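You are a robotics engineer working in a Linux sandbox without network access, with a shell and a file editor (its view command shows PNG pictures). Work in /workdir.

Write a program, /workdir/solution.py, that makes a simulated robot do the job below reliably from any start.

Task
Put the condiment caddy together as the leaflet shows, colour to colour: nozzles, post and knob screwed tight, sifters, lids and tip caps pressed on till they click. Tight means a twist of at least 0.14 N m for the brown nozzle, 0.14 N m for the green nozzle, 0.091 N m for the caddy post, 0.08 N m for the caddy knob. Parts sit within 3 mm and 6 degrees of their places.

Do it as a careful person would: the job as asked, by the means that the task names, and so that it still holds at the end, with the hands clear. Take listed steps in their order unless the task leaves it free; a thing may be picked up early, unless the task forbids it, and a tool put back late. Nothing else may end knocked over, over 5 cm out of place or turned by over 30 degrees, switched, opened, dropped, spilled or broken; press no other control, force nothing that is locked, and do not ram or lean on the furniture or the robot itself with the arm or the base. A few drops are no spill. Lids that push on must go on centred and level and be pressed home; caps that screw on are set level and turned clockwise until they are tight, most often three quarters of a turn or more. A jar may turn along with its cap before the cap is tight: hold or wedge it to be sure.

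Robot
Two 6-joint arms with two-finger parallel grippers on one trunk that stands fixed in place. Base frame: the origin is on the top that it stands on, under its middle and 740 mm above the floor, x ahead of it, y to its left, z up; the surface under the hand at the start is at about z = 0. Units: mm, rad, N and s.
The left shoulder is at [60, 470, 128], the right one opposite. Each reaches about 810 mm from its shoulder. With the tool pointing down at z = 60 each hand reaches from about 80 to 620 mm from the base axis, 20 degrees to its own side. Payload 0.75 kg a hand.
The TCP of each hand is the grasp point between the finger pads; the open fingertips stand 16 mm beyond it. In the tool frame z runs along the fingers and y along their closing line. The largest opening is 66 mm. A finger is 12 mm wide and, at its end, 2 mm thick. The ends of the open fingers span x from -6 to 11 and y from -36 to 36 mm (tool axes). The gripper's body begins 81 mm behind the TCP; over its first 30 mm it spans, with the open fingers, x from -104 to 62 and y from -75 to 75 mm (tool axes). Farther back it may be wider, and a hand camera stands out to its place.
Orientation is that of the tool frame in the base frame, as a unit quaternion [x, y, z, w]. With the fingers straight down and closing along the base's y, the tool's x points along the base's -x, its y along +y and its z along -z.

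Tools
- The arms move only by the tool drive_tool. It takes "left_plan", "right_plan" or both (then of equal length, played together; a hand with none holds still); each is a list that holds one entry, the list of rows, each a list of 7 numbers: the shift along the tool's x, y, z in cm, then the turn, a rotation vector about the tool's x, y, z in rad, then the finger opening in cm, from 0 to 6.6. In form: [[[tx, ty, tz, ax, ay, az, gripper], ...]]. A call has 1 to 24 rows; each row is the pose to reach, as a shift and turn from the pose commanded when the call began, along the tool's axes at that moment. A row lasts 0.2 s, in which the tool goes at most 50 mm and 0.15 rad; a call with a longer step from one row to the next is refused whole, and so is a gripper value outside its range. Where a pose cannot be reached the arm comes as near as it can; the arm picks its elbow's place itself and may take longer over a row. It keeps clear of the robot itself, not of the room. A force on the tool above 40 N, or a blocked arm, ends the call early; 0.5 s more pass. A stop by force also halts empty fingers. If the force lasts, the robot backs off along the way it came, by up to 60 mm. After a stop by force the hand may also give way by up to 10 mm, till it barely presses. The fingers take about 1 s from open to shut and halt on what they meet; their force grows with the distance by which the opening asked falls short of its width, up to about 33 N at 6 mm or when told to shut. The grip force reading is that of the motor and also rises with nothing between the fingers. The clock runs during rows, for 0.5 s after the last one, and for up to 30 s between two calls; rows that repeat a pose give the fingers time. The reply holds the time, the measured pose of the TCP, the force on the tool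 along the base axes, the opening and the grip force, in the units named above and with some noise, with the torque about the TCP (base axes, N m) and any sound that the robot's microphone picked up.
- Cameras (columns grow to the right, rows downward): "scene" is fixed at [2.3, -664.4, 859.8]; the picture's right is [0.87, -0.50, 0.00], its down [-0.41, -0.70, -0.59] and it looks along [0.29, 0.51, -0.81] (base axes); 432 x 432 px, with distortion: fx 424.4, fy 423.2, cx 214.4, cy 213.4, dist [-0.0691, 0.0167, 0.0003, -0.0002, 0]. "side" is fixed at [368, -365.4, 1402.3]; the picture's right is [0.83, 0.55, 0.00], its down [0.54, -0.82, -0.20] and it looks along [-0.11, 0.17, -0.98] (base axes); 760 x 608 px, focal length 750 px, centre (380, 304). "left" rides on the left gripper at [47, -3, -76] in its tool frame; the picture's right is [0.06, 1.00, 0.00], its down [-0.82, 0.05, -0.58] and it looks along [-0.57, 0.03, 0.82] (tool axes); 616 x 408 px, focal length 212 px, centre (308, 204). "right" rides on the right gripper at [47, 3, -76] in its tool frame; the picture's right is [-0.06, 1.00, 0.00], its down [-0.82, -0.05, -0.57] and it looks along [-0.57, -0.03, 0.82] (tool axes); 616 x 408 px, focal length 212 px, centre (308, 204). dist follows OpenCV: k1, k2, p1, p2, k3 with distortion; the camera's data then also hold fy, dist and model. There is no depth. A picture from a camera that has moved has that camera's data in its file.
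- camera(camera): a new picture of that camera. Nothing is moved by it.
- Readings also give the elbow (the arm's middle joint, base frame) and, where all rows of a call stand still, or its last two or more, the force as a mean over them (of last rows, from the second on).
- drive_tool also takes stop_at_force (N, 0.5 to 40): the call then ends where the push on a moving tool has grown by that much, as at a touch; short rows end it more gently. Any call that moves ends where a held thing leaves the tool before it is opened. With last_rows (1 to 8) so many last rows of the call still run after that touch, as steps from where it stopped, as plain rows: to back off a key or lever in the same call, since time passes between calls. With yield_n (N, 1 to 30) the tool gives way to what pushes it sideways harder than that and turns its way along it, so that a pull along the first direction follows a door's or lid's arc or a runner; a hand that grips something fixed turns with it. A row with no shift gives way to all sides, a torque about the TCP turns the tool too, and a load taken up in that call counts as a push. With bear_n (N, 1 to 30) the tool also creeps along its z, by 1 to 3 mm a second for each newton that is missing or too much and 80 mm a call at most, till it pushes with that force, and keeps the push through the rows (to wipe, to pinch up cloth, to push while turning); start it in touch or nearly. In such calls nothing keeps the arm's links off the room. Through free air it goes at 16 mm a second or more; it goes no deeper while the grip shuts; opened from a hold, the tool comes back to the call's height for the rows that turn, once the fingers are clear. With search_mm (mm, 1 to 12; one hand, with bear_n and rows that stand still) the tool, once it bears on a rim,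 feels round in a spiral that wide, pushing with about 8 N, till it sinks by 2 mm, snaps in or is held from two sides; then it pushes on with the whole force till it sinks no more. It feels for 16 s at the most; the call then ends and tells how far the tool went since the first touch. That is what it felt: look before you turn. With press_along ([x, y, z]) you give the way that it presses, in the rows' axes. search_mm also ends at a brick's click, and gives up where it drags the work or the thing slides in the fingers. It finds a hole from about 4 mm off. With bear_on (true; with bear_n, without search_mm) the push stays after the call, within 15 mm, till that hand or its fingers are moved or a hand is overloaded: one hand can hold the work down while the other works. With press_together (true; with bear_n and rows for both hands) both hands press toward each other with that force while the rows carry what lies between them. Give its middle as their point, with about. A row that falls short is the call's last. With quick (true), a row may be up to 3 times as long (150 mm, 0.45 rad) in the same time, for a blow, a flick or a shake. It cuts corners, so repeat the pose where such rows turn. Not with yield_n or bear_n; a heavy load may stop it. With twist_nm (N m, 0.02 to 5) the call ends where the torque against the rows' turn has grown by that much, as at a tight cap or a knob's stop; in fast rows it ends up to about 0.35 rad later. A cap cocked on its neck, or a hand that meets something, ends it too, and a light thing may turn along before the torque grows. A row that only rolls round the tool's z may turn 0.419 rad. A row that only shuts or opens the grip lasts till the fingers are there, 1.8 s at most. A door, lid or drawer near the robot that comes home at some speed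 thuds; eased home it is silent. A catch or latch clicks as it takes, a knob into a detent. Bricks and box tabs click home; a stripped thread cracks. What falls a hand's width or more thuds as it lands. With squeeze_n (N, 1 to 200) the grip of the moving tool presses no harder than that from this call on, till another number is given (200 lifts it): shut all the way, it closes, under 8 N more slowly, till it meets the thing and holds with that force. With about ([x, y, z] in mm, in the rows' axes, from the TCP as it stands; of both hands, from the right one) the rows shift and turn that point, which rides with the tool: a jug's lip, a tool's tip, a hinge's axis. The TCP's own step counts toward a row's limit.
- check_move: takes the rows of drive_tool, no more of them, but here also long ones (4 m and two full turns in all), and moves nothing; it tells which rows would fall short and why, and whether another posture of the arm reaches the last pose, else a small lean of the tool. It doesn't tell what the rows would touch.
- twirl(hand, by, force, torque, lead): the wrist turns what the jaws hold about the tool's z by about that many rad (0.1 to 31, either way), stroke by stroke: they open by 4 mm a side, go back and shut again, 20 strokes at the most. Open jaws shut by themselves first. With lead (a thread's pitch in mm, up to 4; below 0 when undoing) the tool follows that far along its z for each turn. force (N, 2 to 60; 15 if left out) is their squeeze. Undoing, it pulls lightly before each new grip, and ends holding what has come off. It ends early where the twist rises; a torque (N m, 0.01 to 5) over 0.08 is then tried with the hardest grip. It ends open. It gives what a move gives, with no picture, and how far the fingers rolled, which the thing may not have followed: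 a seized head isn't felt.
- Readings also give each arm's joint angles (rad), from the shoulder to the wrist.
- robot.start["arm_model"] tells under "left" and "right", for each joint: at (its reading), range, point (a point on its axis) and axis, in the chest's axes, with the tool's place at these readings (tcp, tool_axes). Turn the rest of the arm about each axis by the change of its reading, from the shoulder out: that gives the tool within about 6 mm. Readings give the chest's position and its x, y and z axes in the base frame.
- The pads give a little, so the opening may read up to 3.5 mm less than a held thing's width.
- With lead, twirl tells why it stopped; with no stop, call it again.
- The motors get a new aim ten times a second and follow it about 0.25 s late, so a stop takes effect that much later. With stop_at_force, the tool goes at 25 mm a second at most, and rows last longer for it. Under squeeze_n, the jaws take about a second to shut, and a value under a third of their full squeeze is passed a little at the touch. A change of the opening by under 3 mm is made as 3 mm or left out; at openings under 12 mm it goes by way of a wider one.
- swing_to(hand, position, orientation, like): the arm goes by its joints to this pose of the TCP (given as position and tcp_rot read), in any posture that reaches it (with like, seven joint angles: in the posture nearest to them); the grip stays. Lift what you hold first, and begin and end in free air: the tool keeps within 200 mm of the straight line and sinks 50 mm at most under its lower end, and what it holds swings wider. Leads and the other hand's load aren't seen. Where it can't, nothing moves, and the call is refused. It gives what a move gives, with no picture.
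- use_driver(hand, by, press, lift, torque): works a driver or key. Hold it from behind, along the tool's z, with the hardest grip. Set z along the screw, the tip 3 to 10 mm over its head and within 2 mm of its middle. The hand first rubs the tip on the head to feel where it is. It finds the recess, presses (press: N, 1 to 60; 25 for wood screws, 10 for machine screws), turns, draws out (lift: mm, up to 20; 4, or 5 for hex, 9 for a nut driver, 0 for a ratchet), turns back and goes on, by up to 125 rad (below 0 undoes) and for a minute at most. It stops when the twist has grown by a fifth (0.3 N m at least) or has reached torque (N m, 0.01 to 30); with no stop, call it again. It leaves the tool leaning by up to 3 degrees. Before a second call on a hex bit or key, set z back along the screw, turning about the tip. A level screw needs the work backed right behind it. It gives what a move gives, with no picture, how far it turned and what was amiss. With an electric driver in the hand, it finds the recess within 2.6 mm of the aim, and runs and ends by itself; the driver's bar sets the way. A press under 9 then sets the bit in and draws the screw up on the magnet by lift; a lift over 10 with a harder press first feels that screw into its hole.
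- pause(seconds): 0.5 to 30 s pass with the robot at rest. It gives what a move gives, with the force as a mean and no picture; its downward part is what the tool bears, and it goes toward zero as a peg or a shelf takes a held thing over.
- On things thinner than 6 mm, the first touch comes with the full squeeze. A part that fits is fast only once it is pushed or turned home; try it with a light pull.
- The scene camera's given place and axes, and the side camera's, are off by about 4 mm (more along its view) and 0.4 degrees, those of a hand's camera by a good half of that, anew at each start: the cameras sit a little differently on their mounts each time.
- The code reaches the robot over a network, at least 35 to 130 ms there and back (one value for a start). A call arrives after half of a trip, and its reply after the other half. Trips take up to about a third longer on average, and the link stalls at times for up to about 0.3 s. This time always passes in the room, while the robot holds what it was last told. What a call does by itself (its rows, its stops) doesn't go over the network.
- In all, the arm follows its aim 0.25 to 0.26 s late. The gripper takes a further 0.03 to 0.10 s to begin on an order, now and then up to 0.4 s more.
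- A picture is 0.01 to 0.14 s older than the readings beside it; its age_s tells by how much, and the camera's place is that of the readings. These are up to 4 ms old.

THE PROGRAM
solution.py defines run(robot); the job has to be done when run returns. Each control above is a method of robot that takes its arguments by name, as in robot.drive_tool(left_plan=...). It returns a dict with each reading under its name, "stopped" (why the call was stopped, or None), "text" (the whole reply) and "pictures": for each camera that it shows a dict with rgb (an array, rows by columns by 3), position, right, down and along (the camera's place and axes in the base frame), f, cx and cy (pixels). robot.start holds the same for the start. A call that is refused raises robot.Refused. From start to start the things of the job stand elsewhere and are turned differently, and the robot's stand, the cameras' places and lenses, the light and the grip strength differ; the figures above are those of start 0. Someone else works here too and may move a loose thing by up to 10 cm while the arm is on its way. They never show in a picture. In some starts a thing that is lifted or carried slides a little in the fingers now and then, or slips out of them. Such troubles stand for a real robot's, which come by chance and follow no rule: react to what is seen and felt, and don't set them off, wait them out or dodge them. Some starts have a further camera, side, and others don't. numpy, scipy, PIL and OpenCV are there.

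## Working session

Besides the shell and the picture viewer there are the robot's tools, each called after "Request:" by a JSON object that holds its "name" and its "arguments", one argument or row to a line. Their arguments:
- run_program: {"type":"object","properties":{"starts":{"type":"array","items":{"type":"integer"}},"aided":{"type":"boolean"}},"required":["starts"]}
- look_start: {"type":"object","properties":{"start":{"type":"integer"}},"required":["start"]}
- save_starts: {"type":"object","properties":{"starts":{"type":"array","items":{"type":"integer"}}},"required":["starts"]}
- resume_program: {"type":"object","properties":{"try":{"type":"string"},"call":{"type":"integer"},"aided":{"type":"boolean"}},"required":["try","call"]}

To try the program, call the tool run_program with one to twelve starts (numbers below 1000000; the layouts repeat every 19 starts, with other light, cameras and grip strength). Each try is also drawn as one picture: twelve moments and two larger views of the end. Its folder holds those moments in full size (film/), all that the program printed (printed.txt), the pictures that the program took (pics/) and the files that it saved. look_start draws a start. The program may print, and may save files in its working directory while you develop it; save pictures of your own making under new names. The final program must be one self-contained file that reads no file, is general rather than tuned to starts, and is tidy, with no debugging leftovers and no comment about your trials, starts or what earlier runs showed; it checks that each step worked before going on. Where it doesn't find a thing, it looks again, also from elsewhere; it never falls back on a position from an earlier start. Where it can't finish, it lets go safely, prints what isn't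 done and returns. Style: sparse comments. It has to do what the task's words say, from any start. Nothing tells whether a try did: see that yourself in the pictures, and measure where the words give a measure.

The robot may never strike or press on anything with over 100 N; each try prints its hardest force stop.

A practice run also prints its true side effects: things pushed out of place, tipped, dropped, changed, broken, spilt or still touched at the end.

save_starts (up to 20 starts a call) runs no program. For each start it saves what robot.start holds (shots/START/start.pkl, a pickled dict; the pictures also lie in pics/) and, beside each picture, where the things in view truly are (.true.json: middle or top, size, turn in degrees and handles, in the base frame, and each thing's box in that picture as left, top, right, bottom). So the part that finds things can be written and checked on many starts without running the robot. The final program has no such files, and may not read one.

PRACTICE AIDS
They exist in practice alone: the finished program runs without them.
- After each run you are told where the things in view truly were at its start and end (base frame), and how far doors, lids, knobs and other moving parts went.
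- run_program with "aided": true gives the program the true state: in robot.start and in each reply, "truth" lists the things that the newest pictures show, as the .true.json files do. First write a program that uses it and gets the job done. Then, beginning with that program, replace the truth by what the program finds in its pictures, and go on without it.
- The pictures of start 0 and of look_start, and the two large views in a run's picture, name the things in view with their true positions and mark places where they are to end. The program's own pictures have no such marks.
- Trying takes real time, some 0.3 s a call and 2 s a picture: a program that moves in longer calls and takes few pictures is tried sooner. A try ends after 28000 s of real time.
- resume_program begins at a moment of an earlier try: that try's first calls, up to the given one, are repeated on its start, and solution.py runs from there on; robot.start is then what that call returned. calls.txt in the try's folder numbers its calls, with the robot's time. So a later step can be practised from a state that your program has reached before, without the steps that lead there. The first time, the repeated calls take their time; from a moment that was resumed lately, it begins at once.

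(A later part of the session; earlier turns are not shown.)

```bash
cd /workdir && cat src/g_job.py && cat src/d_find.py
```

```text
# ---------------------------------------------------------------- the job

# Where a part is tried when it does not drop onto its base at once; it is looked at anew for each round.
PECKS = [np.zeros((1, 3)), np.vstack([np.zeros(3), heading(np.array([0, 3, 1, 4, 2, 5]) * TURN / 6)]),
         2 * heading((np.arange(9) * 4 + 0.5) * TURN / 9)]
ROLL_ENDS = (-2.7, 2.75)
SKIRT = 14.4


class Job(Bench):
    def bring_near(self):
        """Draws the empty caddy by its stud, no farther than needed, till a hand reaches each seat."""
        caddy, world = self.caddy, self.world
        hovers = np.array([part.hover() for part in self.parts])

        def spare(p, turn):
            X = p[..., None, :] + hovers @ (rot(UP * turn) @ caddy.R).T
            return np.maximum(*(arm.spare(X) for arm in self.arms)).min(-1)

        if spare(caddy.p, 0) > 0 or len(world.borne(caddy)) > 1:
            return
        shifts = ground(-140, 41, -100, 101, 0, 4.0).reshape(-1, 3)
        room = Room(world, [caddy])
        gaps = np.min([room.gaps(caddy.p + t * shifts + 5 * UP) for t in (0, 0.25, 0.5, 0.75, 1)], 0) - caddy.radius
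        shifts = shifts[gaps > min(8, gaps.max() - 1)]
        options = []
        for turn in np.linspace(-0.42, 0.42, 7):
            costs = norm(shifts) + 25 * abs(turn) + 20 * np.maximum(6 - spare(caddy.p + shifts, turn), 0)
            options.append((costs.min(), turn, caddy.p + shifts[costs.argmin()]))
        _, turn, target = min(options, key=lambda o: o[0])
        arm = max(self.arms, key=lambda a: a.spare(caddy.p))
        R = tool(-turn / 2)
        stud = (DECK + 2.5) * UP - R @ FINGERTIP
        arm.opening = 22
        self.check_caddy(arm, self.view(arm, caddy.p + stud + 90 * UP, -turn / 2))
        travel(world, arm, caddy.p + stud + 25 * UP, R, 2)
        self.look(arm)
        arm.move([(caddy.p + stud, R)], 8, 0.9)
        arm.grip(0)
        p, R = arm.pose()
        local = (caddy.p - p) @ R, R.T @ caddy.R
        R = rot(UP * turn) @ R
        try:
            arm.move([(target - R @ local[0], R)], 5)
        finally:
            p, R = arm.pose()
            self.release(arm)
            x = (R @ local[1])[:, 0]
            world.put(caddy, (p + R @ local[0]) * [1, 1, 0], rot(UP * np.arctan2(x[1], x[0])), spread(4, 0.05, 3e-4, 0.12))
            arm.move([(p + 25 * UP, R)], 12)
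        self.check_caddy(arm, self.view(arm, p + 130 * UP, 0))

    def check_caddy(self, arm, seen):
        """Finds the caddy anew if a look from close above it has not shown it; tells whether it had moved."""
        caddy = self.caddy
        if max(seen[thing] or 0 for thing in self.world.borne(caddy) if thing.radius > 20) > 0.55:
            return False
        before = caddy.p
        for yaw in (0, 1.2, -1.2):
            seen = self.view(arm, before + 30 * heading(yaw) + 290 * UP, yaw)
            if (seen[caddy] or 0) > 0.45 or find_caddy(self.world, self.picture, caddy):
                return True
        raise Trouble('the caddy was not found again')

    def fetch(self, part):
        """Gets a part upright into a hand that reaches its seat, by way of the table where need be."""
        for _ in range(10):
            if part not in self.world.things:
                self.search(part)
            grip = self.good_grip(part)
            direct = grip and part.stands()
            grip = grip or self.clearing_grip(part, 0.5) or self.clearing_grip(part, -4)
            if not grip:
                self.world.lose(part)
                raise Trouble(f'no hand can get at the {part.name}')
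            if self.grasp(grip):
                self.lift(grip)
                if direct:
                    return grip.arm
                self.set_down(grip.arm)
        raise Trouble(f'the {part.name} could not be stood up within reach')

    def aim_at_seat(self, arm, part):
        """Takes the held part to above its base; gives the tool's pose for a shift and a height from the seat."""
        spec, room = part.spec, Room(self.world, [part.base])

        def pose(yaw, aside, h):
            R = rot(UP * yaw) @ level(part)
            return part.seat() + aside + h * UP - R @ part.p, R

        options = []
        for yaw in YAWS:
            p, R = pose(yaw, 0, 0)
            q = arm.solve(p, R)
            if arm.reaches(q, 0.03):
                gap = room.clearance(hand_balls(spec.width + 10), line(p, p + 60 * UP, R)).min()
                options.append((min(gap, 9) - (3 * abs(q[5] - ROLL_ENDS[0]) if part.kind in THREADS else abs(yaw)), yaw))
        if not options:
            raise Trouble(f'the seat of the {part.name} is out of reach')
        pose = partial(pose, max(options)[1])
        p, R = pose(0, max(spec.entry + 30, 95 - part.home[2]))
        above = arm.nearest(p, R)
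        travel(self.world, arm, p if above is None else above, R)
        return pose

    def insert(self, arm, part):
        """Sets the held part onto its base, as far as it goes without force."""
        spec, base, world = part.spec, part.base, self.world
        pose = self.aim_at_seat(arm, part)
        if self.check_caddy(arm, self.inspect(arm, base)):
            pose = self.aim_at_seat(arm, part)
            self.inspect(arm, base)
        heights = np.r_[np.arange(spec.entry, max(spec.entry - 6, spec.rest + 2), -2.5), spec.rest - np.arange(-2, 9, 2)]

        def drops_in(aside):
            arm.move([pose(aside, spec.entry + 4)], 8, 0.9)
            arm.sounds.clear()
            if -6 < self.lower(arm, partial(pose, aside), heights) - spec.rest < min(7, (spec.entry - spec.rest) / 2):
                return True
            arm.move([pose(aside, spec.entry + 4)], 8)
            return False

        for asides in PECKS:
            arm.move([pose(0, spec.entry + 10), pose(0, spec.entry + 7)], 14, 2)
            self.inspect(arm, base)
            if any(map(drops_in, asides * (1.3 if 'post' in (base.kind, part.kind) else 1.8))):
                break
            world.stir(base.root(), base.root().leeway(1))
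        else:
            raise Trouble(f'the {part.name} did not go onto its base')
        if not holds(arm, part):
            raise Trouble(f'the {part.name} has slipped out')
        arm.push(6)
        aside = (part.pose()[0] - part.seat()) @ base.R * [1, 1, 0]
        if part.kind in BOTTLES:
            world.mount(part, base, part.offset + aside, spread(1, 0.15, 0.002))
        else:
            world.mount(part, base, part.offset + spec.rest * UP, spread(0.2, 0.4, 0.003))
        self.jostle(part)
        arm.held, part.turned = None, 0.0

    def jostle(self, part):
        """Allows for work on a part having shifted its bottle in the ring, and the caddy."""
        self.world.stir(self.caddy, spread(0.3, 0.01, 1e-5, 0.01 if part.kind in THREADS else 0.003))
        if part.root().kind in BOTTLES:
            self.world.stir(part.root(), spread(1, 0.01, 1e-4))

    def bear_on(self, arm, part, height, opening):
        """Sets the fingertips down on a flat top of a part."""
        R = between(arm.pose()[1][:, 2], -UP) @ arm.pose()[1]

        def goal(h):
            return part.p + (height + h) * UP - R @ FINGERTIP, R

        arm.grip(opening)
        arm.move([goal(part.height - height + 6), goal(5)], 10, 0.9)
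        return self.lower(arm, goal, np.arange(2, -8, -2))

    def click(self, arm, part):
        """Presses a part home, first as it is held, then from above."""
        def pressed(forces):
            for force in forces:
                if not arm.clicked():
                    arm.push(force)
            return arm.clicked()

        if not pressed((11, 16, 21)):
            self.release(arm)
            self.withdraw(arm, part)
            self.bear_on(arm, part, part.height, 0 if part.kind == 'tip cap' else 18)
            if not pressed((15, 24, 30, 34)):
                raise Trouble(f'the {part.name} did not click')

    def regrip(self, arm, part):
        """Opens, winds the wrist back and closes again, level and on the thread's axis."""
        spec = part.spec
        self.release(arm)
        arm.roll(ROLL_ENDS[0] - arm.q[5])
        arm.drags.append(-arm.twist)
        R = between(arm.pose()[1][:, 2], -UP) @ arm.pose()[1]
        height = spec.rest * max(1 - part.turned / (THREADS[part.kind][0] * TURN), 0)
        self.world.mount(part, part.base, part.offset + height * UP, spread(0.2, 1, 0.003))
        self.jostle(part)
        self.look(arm)
        arm.move([(part.seat() + (height + spec.grip + spec.depth) * UP, R)], within=0.8)
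        arm.grip(0)
        if not holds(arm, part):
            raise Trouble(f'the fingers did not close on the {part.name}')

    def tighten(self, arm, least, step, count):
        """Turns on in small steps till the twist, less the wrist's own friction, stays over a value."""
        friction, twists = max(np.median(arm.drags), 0.04), []
        for _ in range(count):
            arm.roll(step, step / 2)
            twists.append(arm.twist - friction)
            # The readings are noisy: the fewer of them agree, the higher they must be.
            if any(len(twists) >= n and f(twists[-n:]) > k * least for n, f, k in ((3, np.mean, 1), (2, min, 1.2), (1, min, 3))):
                return True
        return False

    def screw(self, arm, part):
        """Screws down the post or the knob."""
        turns, tight = THREADS[part.kind]
        while part.turned < (turns + 2) * TURN:
            if arm.q[5] > ROLL_ENDS[1] - 0.5:
                self.regrip(arm, part)
            arm.push(6)
            start, left = arm.q[5], turns * TURN - part.turned
            if left > 1.1:
                free = arm.roll(min(ROLL_ENDS[1] - start, left - 0.9), 0.35, twist_nm=0.12)
            else:
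                free = arm.roll(min(ROLL_ENDS[1] - start, 1.4), 0.06, twist_nm=0.08)
            part.turned += arm.q[5] - start
            if not free or arm.twist > 0.15:
                if arm.q[5] > ROLL_ENDS[1] - 0.5:
                    self.regrip(arm, part)
                arm.push(10)
                if self.tighten(arm, 1.35 * tight, 0.05, 11):
                    return
                part.turned += 0.55
        raise Trouble(f'the {part.name} did not come tight')

    def screw_nozzle(self, arm, part):
        """Runs a nozzle down, then tightens it while bearing on it so that the cruet's foot holds on the deck."""
        turns, tight = THREADS[part.kind]
        end = turns * TURN + 0.9
        while part.turned < end - 0.1:
            if arm.q[5] > ROLL_ENDS[1] - 0.5:
                self.regrip(arm, part)
            arm.push(15)
            start = arm.q[5]
            arm.roll(min(ROLL_ENDS[1] - start, 2.8, end - part.turned), 0.3)
            part.turned += max(arm.q[5] - start, 0.1)
        self.world.mount(part, part.base, part.offset, spread(0.2, 0.5, 0.003))
        for _ in range(2):
            self.release(arm)
            self.jostle(part)
            self.withdraw(arm, part)
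            arm.roll(ROLL_ENDS[0] + 0.5 - arm.q[5])
            self.look(arm, part)
            self.bear_on(arm, part, SKIRT, 24)
            arm.push(15)
            arm.grip(0)
            for _ in range(3):
                arm.push(25)
                arm.push(31)
                if self.tighten(arm, 1.3 * tight, 0.2, 7):
                    return
        raise Trouble(f'the {part.name} did not come tight')

    def install(self, part):
        if part not in self.world.things:
            self.search(part)
            if part.kind in BOTTLES and part.stands() and norm(part.p - part.seat()) < 5:
                self.world.mount(part, part.base, part.offset, spread(1.5, 0.15, 0.002))
                part.done = True
                return
        if part.support:
            grip = self.plan_grip(part, self.fitters(part), [0], -4)
            if not grip:
                raise Trouble(f'no hand can get at the {part.name}')
            arm = grip.arm
            self.grasp(grip)
        else:
            self.bring_near()
            arm = self.fetch(part)
            self.insert(arm, part)
        if part.kind in THREADS:
            p, R = arm.pose()
            if R[2, 2] > -0.9995 or norm((p - part.seat())[:2]) > 2:
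                self.regrip(arm, part)
            (self.screw_nozzle if part.kind == 'nozzle' else self.screw)(arm, part)
        elif part.kind not in BOTTLES:
            self.click(arm, part)
        if part.kind not in BOTTLES:
            self.world.mount(part, part.base, part.offset, spread(0.2, 0.4, 0.003))
            self.jostle(part)
            part.done = True
        self.release(arm)
        if self.in_place(arm, part, self.withdraw(arm, part)):
            part.done = True
        elif part.kind in BOTTLES:
            self.world.lose(part)
            raise Trouble(f'the {part.name} does not stand in its ring')
        elif part.root().kind in BOTTLES:
            self.stand_up(part.root())

    def in_place(self, arm, part, seen):
        """Whether the last look, or one of two more from above, shows a part on its seat."""
        z = max([part.p[2] + part.height + 70] + [t.p[2] + t.height + 35 for t in self.world.borne(self.caddy)])
        for yaw in (0, 1.3):
            if (seen[part] or 0) < 0.38:
                seen = self.view(arm, [*part.p[:2], z], yaw, part)
        return (seen[part] or 0) >= 0.38 and norm((part.p - part.seat())[:2]) < 5

    def stand_up(self, bottle):
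        """Stands a fallen bottle in its ring again, as one thing with the parts on it."""
        print(f'Setback: the {bottle.name} is not seen in its ring.')
        world, stack = self.world, self.world.borne(bottle)
        plain = bottle.pieces, bottle.height
        bottle.pieces = [(shape, at + t.home - bottle.home, colour) for t in stack for shape, at, colour in t.pieces]
        bottle.height = stack[-1].home[2] + stack[-1].height - DECK
        for part in stack:
            world.lose(part)
            part.done = False
        world.lost -= set(stack[1:])
        self.attempt(partial(self.install, bottle), 3, lambda: bottle.done)
        if bottle.done:
            bottle.pieces, bottle.height = plain
            for part in stack[1:]:
                world.mount(part, part.base, part.offset, spread(0.2, 0.4, 0.003))
                part.done = True

    def review(self):
        """Looks over the caddy for bottles that have fallen since they were put in."""
        arm = max(self.arms, key=lambda a: a.spare(self.caddy.p))
        seen = self.view(arm, self.caddy.p + [30, 0, 290], 0)
        for bottle in self.parts:
            if bottle.kind in BOTTLES and bottle.done and not self.in_place(arm, self.world.borne(bottle)[-1], seen):
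                self.stand_up(bottle)

    def put_away(self, arm):
        """Gets rid of the held part after a step that went wrong."""
        part = arm.held
        for _ in range(2):
            with suppress(Trouble):
                if arm.held and holds(arm, part):
                    p, R = arm.pose()
                    arm.move([(p + 25 * UP, R)], 10)
                    self.set_down(arm)
        if not arm.held:
            return
        p, R = arm.pose()
        if holds(arm, part):
            with suppress(Trouble):
                self.lower(arm, lambda h: (p + h * UP, R), np.arange(0, -p[2], -4))
        arm.held = None
        self.world.lose(part)
        if norm((part.p - part.seat())[:2]) < 8:
            self.world.put(part, part.seat() + part.spec.rest * UP, part.base.R, spread(1.5, 1.5, 0.02))

    def recover(self):
        """Frees the hands after a step that went wrong."""
        for arm in self.busy.copy():
            arm.relax()
            if arm.held:
                self.put_away(arm)
            arm.grip(max(arm.opening, arm.width + 10))
            p, R = arm.pose()
            back = [at for at in (p - mm * R[:, 2] for mm in (60, 40, 20)) if arm.reaches(arm.solve(at, R), 0.03)]
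            with suppress(Trouble):
                arm.move([(at, R) for at in back[:1] or [p]], 12)

    def attempt(self, step, tries, finished=lambda: False):
        for _ in range(tries):
            try:
                return step()
            except Trouble as trouble:
                print(f'Setback: {trouble}.')
                self.recover()
            if finished():
                return

    def assemble(self):
        self.survey()
        for part in self.parts:
            if part.kind == 'post':
                self.attempt(self.review, 2)
            if part.base is self.caddy or part.base.done:
                self.attempt(partial(self.install, part), 5, lambda: part.done)
        self.attempt(self.review, 2)

    def finish(self):
        for arm in self.arms:
            self.attempt(partial(self.park, arm), 2)
        left = [part.name for part in self.parts if not part.done]
        print('Not done: ' + ', '.join(left) + '.' if left else 'The caddy is put together.')


def run(robot):
    job = Job(robot)
    try:
        job.assemble()
    except (Trouble, robot.Refused) as trouble:
        print(f'Stopped: {trouble}.')
        job.recover()
    job.finish()


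# ---------------------------------------------------------------- finding

def ground(x0, x1, y0, y1, z, step):
    x, y = np.meshgrid(np.arange(x0, x1, step), np.arange(y0, y1, step), indexing='ij')
    return np.dstack([x, y, 0 * x + z])


def band(distance, lo, hi):
    inside = (distance >= lo) & (distance <= hi)
    return inside / inside.sum()


def correlate(image, kernel):
    return cv2.filter2D(image.astype(np.float32), -1, kernel.astype(np.float32), borderType=cv2.BORDER_CONSTANT)


def find_caddy(world, pic, caddy):
    """Finds the caddy by its coloured rings or what stands in them, even if the camera's pose is far off."""
    grid = ground(60, 600, -400, 400, 0, 2.0)
    r = norm(ground(-44, 45, -44, 45, 0, 2.0))
    rings = [i for i, name in enumerate(RINGS) if name not in ('brown', 'grey')]
    maps, layers = [], []
    for i in rings:
        tops = [t.p[2] + 0.85 * t.height for t in world.borne(caddy) if t.colour == RINGS[i] and t.radius > 20]
        z = max(tops, default=30)
        uv = pic.project(grid + z * UP)
        like = likeness(sample(pic.plain, uv), RINGS[i]) * pic.shows(uv)
        kernels = [band(r, 12 * k, 19 * k) - band(r, 24 * k, 30 * k) if tops else
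                   band(r, 21 * k, 26 * k) - band(r, 0, 11 * k) - band(r, 33 * k, 38 * k) for k in (0.87, 1, 1.13)]
        maps.append(np.max([correlate(like, kernel) for kernel in kernels], 0))
        layers.append((RING_CENTRES[i] + z * UP, uv))
    wide = [cv2.dilate(np.clip(m, 0, 0.6), np.ones((7, 7))) + m / 20 for m in maps]
    best = (0,)
    for yaw in np.arange(0, TURN, 0.08):
        for k in (0.87, 1, 1.13):
            cells = (k * RING_CENTRES[rings] @ rot(UP * yaw).T / 2)[:, :2].round().astype(int)
            total = sum(np.roll(m, -c, (0, 1)) for m, c in zip(wide, cells))
            if total.max() > best[0]:
                best = total.max(), yaw, np.array(np.unravel_index(total.argmax(), total.shape)), cells
    if best[0] < 1.6:
        return False
    _, yaw, middle, cells = best
    marks = []
    for (local, uv), m, (a, b) in zip(layers, maps, np.maximum(middle + cells - 5, 0)):
        window = m[a:a + 11, b:b + 11]
        if window.size and window.max() > 0.3:
            marks.append((local, uv[a:a + 11, b:b + 11].reshape(-1, 2)[window.argmax()]))
    if len(marks) < 3:
        return False
    saved = world.save()
    if caddy in world.things:
        world.stir(caddy, spread(60, 0.01, 1e-5, 0.3))
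    else:
        world.put(caddy, grid[tuple(middle)], rot(UP * yaw), spread(60, 0.05, 3e-4, 0.3))
    filled = len(world.borne(caddy)) > 1
    world.begin(pic)
    for noise in (12, 7, 5) if filled else (12, 5, 2):
        J, miss = [], []
        for local, seen in marks:
            X = caddy.p + caddy.R @ local
            J.append(np.transpose(pic.project(X + EYE) - pic.project(X)) @ carry(X - caddy.p)[:3] / noise)
            miss.append((seen - pic.project(X)) / noise)
        J = np.vstack(J)
        world.update(pic, world.gain(pic, caddy, caddy.p), J.T @ J, J.T @ np.concatenate(miss))
    if (world.track(pic, caddy) or 0) > (0.44 if filled else 0.55):
        return True
    world.restore(saved)
    return False


def find_tray(pics, near, least):
    """The pose of a tray near a place: a white oblong on a top that isn't white."""
    grid = ground(-100, 760, -800, 800, 9, 4.0)
    total, seen = 0, 0
    for pic in pics:
        uv = pic.project(grid)
        rgb = sample(pic.plain, uv)
        shown = pic.shows(uv) & (norm(grid - pic.pose()[0]) < 640) & (rgb.max(2) > 0.25)
        total = total + shown * (2 * likeness(rgb, 'white') - 1)
        seen = seen + shown
    white = total / np.maximum(seen, 1)
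    best = least, None
    for yaw in np.arange(-TURN / 4, TURN / 4, TURN / 72):
        d = tray_distance(ground(-208, 209, -208, 209, 0, 4.0) @ rot(UP * yaw))
        scores = correlate(white, (band(d, -14, 0) - band(d, 0, 14) + band(d, -999, 0)) / 3)
        scores[(norm(grid - near) > 230) | (grid[..., 0] > 480)] = 0
        if scores.max() > best[0]:
            best = scores.max(), (grid.reshape(-1, 3)[scores.argmax()] * [1, 1, 0], rot(UP * yaw))
    return best[1]


def tray_distance(local):
    """Signed distance to a tray's outline, for points in its frame."""
    d = abs(local[..., :2]) - TRAY_HALF + TRAY_CORNER
    return norm(np.maximum(d, 0)) + np.minimum(d.max(-1), 0) - TRAY_CORNER


def floor_at(world, X):
    """The height of what a loose thing would lie on."""
    z = np.zeros(X.shape[:-1])
    for thing in world.things:
        if thing.kind == 'tray':
            z = np.where(tray_distance((X - thing.p) @ thing.R) < 0, TRAY_FLOOR, z)
        elif thing.kind == 'caddy':
            z = np.where(norm((X - thing.p)[..., :2]) < thing.radius, DECK, z)
    return z


def unexplained(world, pic, colour):
    """A picture's likeness to a colour, and where it shows neither fingers nor a known part."""
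    free = pic.free.copy()
    e = heading(np.arange(20) * TURN / 20)
    eye, axes = pic.pose()
    for thing in world.things:
        p, R = thing.pose()
        for shape, at, tint in thing.pieces:
            if (thing.kind != 'caddy' or tint == colour or tint == 'steel') and (p - eye) @ axes[:, 2] > 10:
                circles = [pic.project(p + (at + (r + 0.7) * e + z * UP) @ R.T).clip(-3000, 3000) for r, z in shape if r > 0]
                for pair in zip(circles, circles[1:]):
                    cv2.fillConvexPoly(free, cv2.convexHull(np.vstack(pair).round().astype(np.int32)), 0)
    if colour == 'steel':
        # The trays' rims are pale bars as well.
        uv = np.dstack(np.meshgrid(*map(np.arange, pic.size))) - pic.centre
        rays = np.dstack([uv / pic.f, np.ones(free.shape)]) @ axes.T
        X = eye + rays * (0.7 * TRAY_RIM - eye[2]) / np.minimum(rays[..., 2:], -1e-3)
        for tray in Room(world).trays:
            free[abs(tray_distance((X - tray.p) @ tray.R) + 4) < 7] = 0
    return likeness(pic.plain, colour), free


def posture(thing, tilt, yaw):
    """A thing's axes and its middle's height when it rests at a tilt."""
    (r, z), tilt = PROFILES[thing.kind].T, np.radians(tilt)
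    return rot(UP * yaw) @ rot([0, tilt, 0]), (r * np.sin(tilt) - (z - thing.height / 2) * np.cos(tilt)).max()


def postures(thing, fallen):
    tilts = [0, *TILTS.get(thing.kind, [90])] if fallen or thing.kind == 'tip cap' else [0]
    yaws = np.linspace(0, TURN, 12 * int(thing.height / 45 + 1), endpoint=False)
    return [posture(thing, tilt, yaw) for tilt in tilts for yaw in (yaws if tilt % 180 else [0])]


def flipped(thing, p, R):
    return p + thing.height * R[:, 2], R * [1, -1, -1]


def resting(thing, R, xy):
    """How far a thing may be from where it was found; one that lies may be propped up on a rim."""
    if abs(R[2, 2]) > 0.7:
        return spread(xy, 0.3, 0.002)
    if thing.kind == 'tip cap':
        return spread(xy, 0.3, 0.002, 0.15)
    A, along = carry(-R[:, 2] * thing.height / 2), np.r_[R[:, 2] * thing.height / 20, 0, 0, 0]
    return A @ (spread(xy, 1.5, 0.05, 0.04 + 4 / thing.height) + np.outer(along, along)) @ A.T


def outline_scores(pics, maps, thing, R, middles):
    """How well a thing's outline parts its colour from other colours, at many places."""
    total, count = np.zeros((2, len(middles), 2))
    step = 5.5 if R[2, 2] < 0.7 and thing.height > 50 else 3
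    blocks = np.unique((middles[:, :2] // 48).astype(int), axis=0, return_inverse=True)[1].ravel()
    for block in range(blocks.max() + 1):
        mine = blocks == block
        feet = middles[mine] - R[:, 2] * thing.height / 2
        for pic, (like, free) in zip(pics, maps):
            if norm(pic.pose()[0] - feet.mean(0)) > 480 or not pic.shows(pic.project(middles[mine])).any():
                continue
            eye = (pic.pose()[0] - feet.mean(0)) @ R
            X, T, N, outline, _ = thing.edges(eye, thing.extent / 4 / norm(eye))
            across = unit(np.cross(T, X - eye))
            across *= np.sign((across * N).sum(1))[:, None]
            far, left = X + 3 * across, across @ np.cross(UP, eye) > 0
            keep = outline & ~cuts(PROFILES[thing.kind], far + 300 * unit(far - eye), eye)
            inner, outer = (pic.project(feet[:, None] + (X + k * across)[keep] @ R.T) for k in (0.5 - step, step))
            known, beside = (sample(free, uv, cv2.INTER_NEAREST) for uv in (inner, outer))
            weight = 1 / (keep.sum() + 1)
            contrast = np.minimum(norm(sample(pic.plain, inner) - sample(pic.plain, outer)) / 0.25, 1)
            inside = sample(like, inner)
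            drop = inside * contrast if thing.colour in ('steel', 'wood') else inside - sample(like, outer)
            # A rim or a paper's edge passes for one side of the post, but not for both.
            sides = np.c_[left, ~left][keep] if thing.kind == 'post' else np.full((keep.sum(), 2), 0.5)
            total[mine] += weight * (known * np.where(beside, (drop + inside * contrast) / 2, 0.4 * inside)) @ sides
            count[mine] += weight * known @ sides
    return (total / (count + 0.25)).min(1)


def holes(pics, thing, p, R):
    """How much the top of a thing looks like a ring of holes, from 0 to 1."""
    circles = np.array([r * heading(np.arange(36) * TURN / 36) for r in (5, 7, 9)])
    X = p + (circles + thing.height * UP) @ R.T
    ripples = []
    for pic in pics:
        uv = pic.project(X)
        if pic.shows(uv).all() and norm(p - pic.pose()[0]) < 450:
            value = sample(pic.plain, uv).max(2) + 0.01
            ripples.append(norm(abs(np.fft.rfft(value / value.mean())[:, 4:9])).max() / 18)
    return np.clip((np.median(ripples) - 0.02) / 0.025, 0, 1) if ripples else 0.5


def turned_round(world, pic, thing):
    """Whether a thing is the other way round, by its outline and by the darkness in its mouth."""
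    ends = [(thing.p, thing.R), flipped(thing, thing.p, thing.R)]
    fits = [world.fit(pic, thing, *end, thing.leeway(1.5)) for end in ends]
    if not all(fits) or fits[1][0] < 0.42:
        return False
    inside, outside, percentile, dark = MOUTHS[thing.kind]
    facing = unit(pic.pose()[0] - thing.middle()) @ thing.R[:, 2]
    circle = heading(np.arange(16) * TURN / 16) @ thing.R.T
    hole, rim = (sample(pic.plain, pic.project(ends[int(facing > 0)][0] + r * circle)).sum(1) for r in (inside, outside))
    hollow = np.clip((dark - np.percentile(hole, percentile) / (np.median(rim) + 1e-3)) / (0.66 - 0.66 * dark), -1, 1)
    return fits[1][0] - fits[0][0] + 0.08 * facing * hollow > 0.02


def candidates(world, pics, thing, grid, fallen=False):
    """Where a thing may be, as (score, p, R), the best first."""
    maps = [unexplained(world, pic, thing.colour) for pic in pics]
    peaks, kept = [], {}
    for R, lift in postures(thing, fallen):
        if lift not in kept:
            middles = grid + lift * UP
            if abs(R[2, 2]) < 0.7 and thing.height > 50:
                middles[grid[:, 2] == DECK, 2] += RING_TOP - DECK
                middles = middles[middles[:, 0] < Room(world).back - 15]
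            core = 0.6 * min(thing.radius, lift) * np.vstack([EYE, -EYE[:2]])
            total, count = 0, 0.3
            for pic, (like, free) in zip(pics, maps):
                uv = pic.project(middles[:, None] + core)
                known = sample(free, uv, cv2.INTER_NEAREST) * (norm(middles - pic.pose()[0]) < 480)[:, None]
                total, count = total + (known * sample(like, uv)).mean(1), count + known.mean(1)
            kept[lift] = middles[total / count > (0.2 if thing.colour == 'steel' else 0.33)]
        middles = kept[lift]
        scores = outline_scores(pics, maps, thing, R, middles) if len(middles) else np.zeros(1)
        for _ in range(3):
            i = scores.argmax()
            if scores[i] > 0.15:
                peaks.append((scores[i], middles[i] - R[:, 2] * thing.height / 2, R))
                scores[norm(middles - middles[i]) < thing.radius] = 0
    peaks.sort(key=lambda peak: -peak[0])
    out, peaks = [], peaks[:3 if len(kept) == 1 else 7]
    if thing.kind == 'post':
        peaks = peaks[:5] + [(score, *flipped(thing, p, R)) for score, p, R in peaks[:3] if R[2, 2] < 0.7]
    for score, p, R in peaks:
        if score < 0.6 * peaks[0][0]:
            continue
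        fits = [fit for fit in (world.fit(pic, thing, p, R, resting(thing, R, 2)) for pic in pics) if fit]
        quality = sum(fit[0] * fit[1] for fit in fits) / (sum(fit[1] for fit in fits) + 10)
        score = 0.6 * quality + 0.4 * score
        if thing.kind in ('lid', 'sifter') and R[2, 2] > 0.7:
            score -= 0.25 * abs(holes(pics, thing, p, R) - (thing.kind == 'sifter'))
        out.append((score, p, R))
    return sorted(out, key=lambda c: -c[0])
```

```bash
cd /workdir && cat src/a_base.py src/e_plan.py
```

```text
"""Puts the condiment caddy together as its leaflet shows.

Units are mm, rad and N. The hand cameras track every thing by its outline; one Kalman
filter holds the things' poses together with the errors of the arms' readings.
"""
from collections import namedtuple
from contextlib import suppress
from copy import copy
from functools import partial
from itertools import product

import cv2
import numpy as np
from scipy.spatial.transform import Rotation

EYE = np.eye(3)
UP = EYE[2]
DOWN = np.diag([-1.0, 1.0, -1.0])
TURN = 2 * np.pi


class Trouble(Exception):
    """A step did not work out and may be tried again."""


def rot(w):
    return cv2.Rodrigues(np.asarray(w, float))[0]


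def rotvec(R):
    return Rotation.from_matrix(R).as_rotvec()


def norm(v):
    return np.linalg.norm(v, axis=-1)


def unit(v):
    return v / (norm(v)[..., None] + 1e-12)


def heading(a):
    return np.stack([np.cos(a), np.sin(a), 0 * a], -1)


def between(a, b):
    """The smallest rotation that takes direction a to direction b."""
    axis = np.cross(a, b)
    return rot(unit(axis) * np.arctan2(norm(axis), a @ b))


def spread(xy, z, tilt, yaw=1e-4):
    """The covariance of a pose."""
    return np.diag(np.square([xy, xy, z, tilt, tilt, yaw]))


def tool(yaw, lean=0.0):
    """Fingers down, turned by yaw and leaning about their closing line."""
    return rot(UP * yaw) @ rot([0, -lean, 0]) @ DOWN


# ---------------------------------------------------------------- the things

RINGS = ('red', 'brown', 'green', 'yellow', 'blue', 'grey')
RING_CENTRES = 60 * heading(np.arange(6) * TURN / 6)
BOTTLES = ('shaker', 'cruet')
DECK, RING_TOP = 16.0, 32.0
TRAY_HALF, TRAY_CORNER, TRAY_RIM, TRAY_FLOOR = np.array([118.0, 150.3]), 25.0, 11.1, 4.0

# Outlines as (radius, height), from the foot outward, up and inward.
PROFILES = {name: np.array(points, float) for name, points in {
    'shaker': [(0, 0), (20.7, 0), (20.7, 57.7), (13.5, 57.7), (13.5, 67.6), (11, 68), (11, 20)],
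    'cruet': [(0, 0), (20.7, 0), (20.7, 86), (12.5, 99), (11.6, 109.8), (9.2, 110), (9.2, 60)],
    'sifter': [(0, 11.6), (14, 11.6), (14, 0), (20.7, 0), (20.7, 1.5), (17.7, 1.5), (17.7, 13.6), (0, 13.6)],
    'lid': [(0, 17.5), (18.1, 17.5), (18.1, 0), (21, 0), (21, 16.6), (18.2, 20), (0, 20)],
    'nozzle': [(0, 0), (16.9, 0), (16.8, 14.4), (6.3, 14.4), (3, 34.8), (1.3, 35), (1.3, 20)],
    'tip cap': [(0, 20), (6.8, 20), (6.8, 0), (8.9, 0), (9.2, 20.7), (7.9, 24.9), (0, 25)],
    'post': [(0, 0), (7.5, 0), (7.5, 155), (3, 155), (3, 166.3), (0, 167)],
    'knob': [(0, 0), (11.1, 0), (17.8, 13.8), (17.8, 25.6), (11.1, 32.7), (0, 32.7)],
    'socket': [(12, 0), (12, 35), (9.5, 35), (9.5, 0)],
    'caddy': [(0, 0), (91.8, 0), (91.8, 15.6), (0, 15.6)],
    'stud': [(2.8, 15.6), (2.8, 28), (0, 28)],
    'ring': [(26, 15.6), (26, 32), (22.9, 32), (22.9, 15.6)],
}.items()}

# The tilts, in degrees, at which a fallen thing may come to rest; all others lie level.
TILTS = {'sifter': (104, 180), 'lid': (90, 180), 'nozzle': (90, 124), 'knob': (90, 64, 180)}
# Radii inside and outside of a thing's mouth; a percentile of the brightness inside, and its share that counts as dark.
MOUTHS = {'tip cap': (3, 7.6, 50, 0.62), 'lid': (16.5, 19.5, 25, 0.7), 'sifter': (12.4, 16, 25, 0.7), 'knob': (1.5, 7, 25, 0.7)}

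# Up to their shoulders these show what is round them, and their own outline only faintly.
FAINT = ('cruet', 'post')

# Ranges of hue (degrees), saturation and value against the trays' white.
COLOURS = {
    'red': ((-14, 13), (0.26, 2), (0.2, 2)),
    'brown': ((14, 31), (0.22, 2), (0.12, 0.76)),
    'shiny brown': ((7, 28), (0.065, 0.27), (0.5, 0.92)),
    'wood': ((29, 41), (0.28, 2), (0.35, 2)),
    'yellow': ((42, 62), (0.32, 2), (0.35, 2)),
    'green': ((75, 160), (0.12, 2), (0.12, 2)),
    'blue': ((200, 245), (0.18, 2), (0.15, 2)),
    'grey': ((-99, 399), (-1, 0.17), (0.25, 0.82)),
    'steel': ((-99, 399), (-1, 0.3), (0.2, 2)),
    'white': ((-99, 399), (-1, 0.15), (0.62, 2)),
}

# One finger's outline in the tool frame, its y counted from the pad's face.
FINGER = np.array([(16, 21.2, -24), (8.76, 0.06, 16.76), (-1.23, -0.17, 16.23), (-16.7, 4.25, -24)])


def likeness(rgb, colour):
    """How well white-balanced pixels match a colour, from 0 to 1."""
    hsv = cv2.cvtColor(np.ascontiguousarray(rgb, np.float32), cv2.COLOR_RGB2HSV)
    hsv[..., 0] = (hsv[..., 0] + 60) % 360 - 60
    if colour == 'grey':
        hsv[..., 2] -= 4 * np.clip(rgb[..., 2] - rgb[..., 0] - 0.01, 0, 0.05) * (hsv[..., 2] > 0.6)
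    out = 1.0
    for i, ((lo, hi), soft) in enumerate(zip(COLOURS[colour], (4, 0.1, 0.14))):
        out = out * np.clip(0.5 + np.minimum(hsv[..., i] - lo, hi - hsv[..., i]) / soft, 0, 1)
    return np.maximum(out, likeness(rgb, 'shiny brown')) if colour == 'brown' else out


def turned_edges(profile, eye, step):
    """Points on the edges of a solid of revolution that face an eye.

    Gives places, tangents, outward directions and whether the outline runs there.
    """
    r, z = profile.T
    sides = np.diff(profile, axis=0)
    normals = unit(sides[:, ::-1] * [1, -1])
    out = []
    for j in np.flatnonzero(r[1:-1] > 0) + 1:
        count = int(np.clip(TURN * r[j] / step, 8, 70))
        e = heading(np.arange(count) * TURN / count)
        X = r[j] * e + z[j] * UP
        n1, n2 = (n[0] * e + n[1] * UP for n in normals[j - 1:j + 1])
        f1, f2 = (((eye - X) * n).sum(1) > 0 for n in (n1, n2))
        out.append([a[f1 | f2] for a in (X, np.cross(UP, e), unit(n1 + n2), f1 ^ f2)])
    for j in np.flatnonzero(sides[:, 1] > 0):
        cos = (r[j] + sides[j, 0] / sides[j, 1] * (eye[2] - z[j])) / (norm(eye[:2]) + 1e-9)
        count = min(int(sides[j, 1] / step), 24)
        if abs(cos) < 1 and count:
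            t = (np.arange(count)[:, None] + 0.5) / count
            for sign in (-1, 1):
                e = heading(np.arctan2(eye[1], eye[0]) + sign * np.arccos(cos))
                along = sides[j, 0] * e + sides[j, 1] * UP
                out.append([r[j] * e + z[j] * UP + t * along, unit(along) + 0 * t, e + 0 * t, t[:, 0] > 0])
    return [np.concatenate(a) for a in zip(*out)]


def line_edges(corners, outward, step):
    """The same for straight edges."""
    out = []
    for (a, b), n in zip(corners, outward):
        count = max(int(norm(b - a) / step), 2)
        t = (np.arange(count)[:, None] + 0.5) / count
        out.append([a + t * (b - a), unit(b - a) + 0 * t, n + 0 * t, t[:, 0] > 0])
    return [np.concatenate(a) for a in zip(*out)]


def cuts(profile, X, eye):
    """Which of the lines from points X to the eye cut a solid of revolution."""
    d = eye - X
    (r0, z0), (r1, z1) = profile[:-1].T[:, :, None], profile[1:].T[:, :, None]
    z1 = np.where(z1 == z0, z0 + 0.02, z1)
    slope = (r1 - r0) / (z1 - z0)
    u, v = r0 + slope * (X[:, 2] - z0), slope * d[:, 2]
    a = (d[:, :2] ** 2).sum(1) - v * v
    b = (X[:, :2] * d[:, :2]).sum(1) - u * v
    square = b * b - a * ((X[:, :2] ** 2).sum(1) - u * u)
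    root = np.sqrt(np.maximum(square, 0))
    t = np.array([-b - root, -b + root]) / np.where(a == 0, 1e-9, a)
    h = X[:, 2] + t * d[:, 2]
    return ((square > 0) & (t > 0) & (t < 1) & ((h - z0) * (h - z1) <= 0)).any((0, 1))


class Thing:
    """A rigid thing; its pose is in the base frame, or in the tool frame while it is held."""

    def __init__(self, kind, colour, p=None, R=EYE):
        self.kind, self.colour, self.R = kind, colour, R
        self.p = None if p is None else np.array(p, float)
        self.name = f'{colour} {kind}' if colour in RINGS else kind
        self.hand = self.slot = self.support = None
        self.pieces = [(PROFILES[kind], np.zeros(3), colour)] if kind in PROFILES else []
        self.radius, self.height = PROFILES[kind].max(0) if self.pieces else (norm(TRAY_HALF), TRAY_RIM)
        if kind in FAINT:
            shape = PROFILES[kind]
            self.pieces = [(shape[:3], np.zeros(3), 'faint'), (np.vstack([(0, shape[2, 1] - 2), shape[2:]]), np.zeros(3), colour)]
        if kind == 'caddy':
            self.pieces.append((PROFILES['stud'], np.zeros(3), 'steel'))
            self.pieces += [(PROFILES['ring'], c, name) for c, name in zip(RING_CENTRES, RINGS)]
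            self.height = RING_TOP

    @property
    def extent(self):
        return np.hypot(self.radius, self.height / 2)

    def pose(self):
        if self.hand is None:
            return self.p, self.R
        p, R = self.hand.pose()
        return p + R @ self.p, R @ self.R

    def middle(self):
        p, R = self.pose()
        return p + R[:, 2] * self.height / 2

    def stands(self):
        return self.R[2, 2] > 0.9

    def lies(self):
        return abs(self.R[2, 2]) < 0.7

    def root(self):
        """The thing that this one is fastened to, or itself."""
        return self.support.root() if self.support and self.kind not in BOTTLES else self

    def leeway(self, xy):
        """How a thing may have moved on what it rests on."""
        return spread(xy, 0.1, 0.001, xy / 20 if self.lies() else xy / 90 if self.kind == 'caddy' else 1e-4)

    def edges(self, eye, grain):
        """Edge points in the thing's own frame, an angle apart as an eye sees them, each with its colour."""
        def step(middle):
            return grain * max(norm(eye - middle), 60)

        if self.kind == 'tray':
            ends = [(s * TRAY_HALF[i] * EYE[i] + TRAY_RIM * UP, (TRAY_HALF[1 - i] - TRAY_CORNER) * EYE[1 - i], s * EYE[i])
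                    for i in (0, 1) for s in (-1, 1)]
            groups = [(line_edges([(m - h, m + h) for m, h, _ in ends], [e[2] for e in ends], 2 * step(0)), 0, 'white')]
        elif self.kind == 'fingers':
            fingers = self.hand.finger_outlines()
            groups = [(line_edges([f[i:i + 2] for f in fingers for i in range(3)],
                                  [n for s in (-1, 1) for n in (EYE[0], UP, -s * EYE[1])], step(0)), 0, None)]
        else:
            groups = [(turned_edges(shape, eye - at, step(at + shape[:, 1].mean() * UP)), at, colour)
                      for shape, at, colour in self.pieces]
        rows = [(X + at, T, N, outline, np.full(len(X), colour, object)) for (X, T, N, outline), at, colour in groups]
        return [np.concatenate(a) for a in zip(*rows)]

    def hides(self, X, eye, colours=None, pose=None):
        """Which points lie behind this thing, or behind a piece of it that has their colour."""
        p, R = pose or self.pose()
        line = unit(X - eye)
        offset = p + R[:, 2] * self.height / 2 - eye
        near = norm(offset - (line @ offset)[:, None] * line) < self.extent
        out = np.zeros(len(X), bool)
        for shape, at, colour in self.pieces:
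            mine = near if colours is None else near & (colours == colour)
            if mine.any():
                out[mine] |= cuts(shape, (X[mine] - p) @ R - at, (eye - p) @ R - at)
        return out


# ---------------------------------------------------------------- the arms' geometry

AXES = EYE[[2, 1, 1, 0, 1, 0]]
LINKS = np.array([(0, 0, 0), (59.55, 0, 300), (300, 0, 0), (0, 0, 0), (0, 0, 0), (199.7, 0, 0)])
FLANGE = np.array([(0, 0, 1.0), (0, 1, 0), (-1, 0, 0)])
RANGES = np.array([(-3.05, -1.815, 0.035, -3.05, -1.83, -3.05), (3.05, 1.22, 3.107, 3.05, 2.199, 3.05)])


def forward(q):
    """The tool's pose and the joints' axes and places, from the shoulder."""
    p, R, axes, places = np.zeros(3), EYE, [], []
    for axis, link, angle in zip(AXES, LINKS, q - np.eye(6)[2] * np.pi / 2):
        axes.append(R @ axis)
        places.append(p)
        R = R @ rot(axis * angle)
        p = p + R @ link
    return p, R @ FLANGE, np.array(axes), np.array(places)


def inverse(p, R):
    """Joint angles for a pose, with the elbow up; the arm is stretched if it is too far."""
    wrist = p - LINKS[5, 0] * R[:, 2]
    upper, lower, kink = norm(LINKS[1]), LINKS[2, 0], np.arctan2(LINKS[1, 0], LINKS[1, 2])
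    bend = np.arccos(np.clip((wrist @ wrist - upper ** 2 - lower ** 2) / (2 * upper * lower), -1, 1))
    q1 = np.arctan2(wrist[1], wrist[0])
    q2 = np.arctan2(norm(wrist[:2]), wrist[2]) - np.arctan2(lower * np.sin(bend), upper + lower * np.cos(bend)) - kink
    q3 = bend + kink
    W = (rot(UP * q1) @ rot([0, q2 + q3 - np.pi / 2, 0])).T @ R @ FLANGE.T
    return np.array([q1, q2, q3, np.arctan2(W[1, 0], -W[2, 0]), np.arccos(np.clip(W[0, 0], -1, 1)),
                     np.arctan2(W[0, 1], W[0, 2])])


def refine(q, p, R):
    """Joint angles near q that agree with a pose, whose place is read more finely than they are."""
    at, turned, axes, places = forward(q)
    J = np.c_[np.cross(axes, at - places) / 100, axes].T
    return q + np.linalg.solve(J.T @ J + np.eye(6), J.T @ np.r_[(p - at) / 100, rotvec(R @ turned.T)])


def lags(q):
    """By how much each joint's aim must lead it against gravity, and against friction."""
    p, _, _, places = forward(q)
    far = (norm(places[4, :2]) + norm(p[:2])) / 600 - 1
    return np.array([(0, -11 - 16 * far, -8, 0, 0, 0), (4.5, 8.7 + 5.5 * far, 7.5, 0.3, 0.7, 4)]) / 1000


# ---------------------------------------------------------------- keeping clear

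# The hand as balls (x, y, z, radius) in the tool frame; a finger's y counts from its pad.
FINGER_BALLS = np.array([
    (0.5, 1.3, 14.5, 1.8), (4, 1.3, 14.5, 1.8), (7.5, 1.3, 14.5, 1.8), (-1, 3, 8, 3), (3.5, 3, 8, 3), (8, 3, 8, 3),
    (-3, 5, 0, 4.8), (2.5, 5, 0, 4.8), (8, 5, 0, 4.8), (-5, 8.5, -12, 7.5), (7, 8.5, -12, 7.5), (-8, 12.5, -24, 10),
    (7, 12.5, -24, 10), (-11, 15, -38, 12), (11, 15, -38, 12), (-15, 17, -52, 13), (19, 17, -52, 13),
    (-7, 17, -68, 14), (8, 17, -68, 14)])
BODY_BALLS = np.array(
    [(x, y, -92, 17) for x in (-6, 6) for y in np.linspace(-64, 64, 7)]
    + [(x, y, z, 21) for x, z in ((-92, -115), (-70, -122)) for y in (-10, 10)]
    + [(-22, 0, -100, 17), (22, 0, -100, 17), (52, 0, -87, 15), (-46, 0, -125, 17), (0, 0, -140, 38), (0, 0, -195, 45)])


def hand_balls(opening):
    finger = FINGER_BALLS + [0, opening / 2, 0, 0]
    return np.vstack([finger, finger * [1, -1, 1, 1], BODY_BALLS])


def thing_balls(thing, p, R):
    """Balls that fill a thing at a pose."""
    r = min(thing.radius / 2, 6)
    ring = (thing.radius - r) * heading(np.arange(8) * TURN / 8)
    X = np.vstack([ring + z * UP for z in np.linspace(r, thing.height - r, int(thing.height / 22) + 2)])
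    return np.c_[p + X @ R.T, np.full(len(X), r)]


class Room:
    """What stands about, as upright tubes (x, y, outer radius, inner radius, top)."""

    def __init__(self, world, skip=()):
        self.world = world
        tubes = [(0, 0, 60, -99, 900)] + [(60, y, r, -999, top) for y in (-470, 470) for r, top in ((125, 30), (60, 190))]
        self.trays = [t for t in world.things if t.kind == 'tray']
        for thing in world.things + list(world.lost):
            if thing in skip or thing.hand or not thing.pieces:
                continue
            if thing.R[2, 2] < 0.95:
                ends = thing.p + np.outer(np.linspace(0.25, 0.75, int(thing.height / 30) + 2) * thing.height, thing.R[:, 2])
                tubes += [(x, y, 1.15 * thing.radius, -99, z + thing.radius) for x, y, z in ends]
                continue
            for shape, at, _ in thing.pieces:
                inner = shape[-1, 0] if thing.kind == 'caddy' and shape[-1, 0] else -999
                for (r0, z0), (r1, z1) in zip(shape, shape[1:]):
                    if z1 > z0:
                        x, y, z = thing.p + thing.R @ (at + z1 * UP)
                        tubes.append((x, y, max(r0, r1), inner, z))
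        self.tubes = np.array(tubes, float)
        # The leaflet leans back from behind the trays.
        self.back = max([t.p[0] + abs(t.R[0, :2]) @ TRAY_HALF for t in self.trays], default=470) + 15

    def gaps(self, X):
        """Distances from points to the nearest thing that stands up from the floor."""
        x, y, outer, inner, top = self.tubes.T
        rho = np.hypot(X[..., :1] - x, X[..., 1:2] - y)
        sides = [(np.maximum(rho - outer, inner - rho), X[..., 2:] - top)]
        sides += [(abs(tray_distance((X - t.p) @ t.R)[..., None] + 2.5) - 2.5, X[..., 2:] - TRAY_RIM) for t in self.trays]
        out = np.minimum((self.back + 0.5 * X[..., 2] - X[..., 0]) * 0.89, X[..., 1] - self.world.arms[1].wall)
        for a, b in sides:
            out = np.minimum(out, (np.hypot(np.maximum(a, 0), np.maximum(b, 0)) + np.minimum(np.maximum(a, b), 0)).min(-1))
        return out

    def clearance(self, balls, poses):
        """The least gap of balls that ride with the tool, for each of some poses."""
        X = np.array([p + balls[:, :3] @ R.T for p, R in poses])
        low = X[..., 2] - balls[:, 3] - floor_at(self.world, X)
        return np.minimum(self.gaps(X) - balls[:, 3], np.where(balls[:, 3] < 6.5, 12, 1) * low).min(1)


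def line(a, b, R, step=8.0):
    return [(a + t * (b - a), R) for t in np.linspace(0, 1, int(norm(b - a) / step) + 2)]


def find_way(world, arm, p, R):
    """Poses that take the tool to a pose over whatever stands in the way, or None."""
    room = Room(world)
    p0, R0 = arm.pose()
    balls, slid = hand_balls(max(arm.opening, arm.width)), None
    if arm.held:
        load = thing_balls(arm.held, arm.held.p, arm.held.R)
        balls, slid = np.vstack([balls, load]), load - np.r_[UP @ R0 * arm.held.height / 5, 0]

    def margin(balls, along, most):
        gaps, at = room.clearance(balls, along), np.array([pose[0] for pose in along])
        # Near the ends no more room can be asked for than there is.
        return (gaps - np.minimum(most, np.minimum(gaps[0] + norm(at - p0) / 8, gaps[-1] + norm(at - p) / 8) - 1.5)).min()

    ways, detours = [[]], []
    low, high = sorted((p0[2], p[2]))
    for z in np.r_[np.arange(high, 340, 25), np.arange(high - 25, low, -25)]:
        a, b = (arm.nearest(np.array([*at[:2], max(z, at[2])]), turned) for at, turned in ((p0, R0), (p, R)))
        if a is not None and b is not None:
            out = unit(((a + b) / 2 - arm.shoulder) * [1, 1, 0])
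            middle, (far, near) = tool(np.arctan2(out[1], out[0])), ([*arm.shoulder[:2], z] + mm * out for mm in (330, 260))
            ways += [[(a, R0), (b, R)], [(a, R0), (far, middle), (b, R)]]
            detours.append([(a, R0), (near, R0), (near, middle), (near, R), (b, R)])
    best = None
    for via in ways + detours:
        poses = via + [(p, R)]
        route = arm.route(poses, 14)
        if abs(np.diff(route, axis=0)).max(initial=0) > 0.5 or not all(arm.reaches(q, 0.04) for q in route[:-1]):
            continue
        along = [(p0, R0)] + [arm.pose(q) for q in route]
        spare = margin(balls, along, 16)
        if arm.held:
            spare = min(spare, margin(slid, along, 3) / 4)
        if best is None or spare > best[0] + 1:
            best = spare, poses
        if spare >= 0:
            break
    return best[1] if best and best[0] > -12 else None


def travel(world, arm, p, R, within=None):
    way = find_way(world, arm, p, R)
    if not way:
        raise Trouble(f'no clear way for the {arm.side} arm')
    arm.move(way, 28 if arm.held else 38, within)
```

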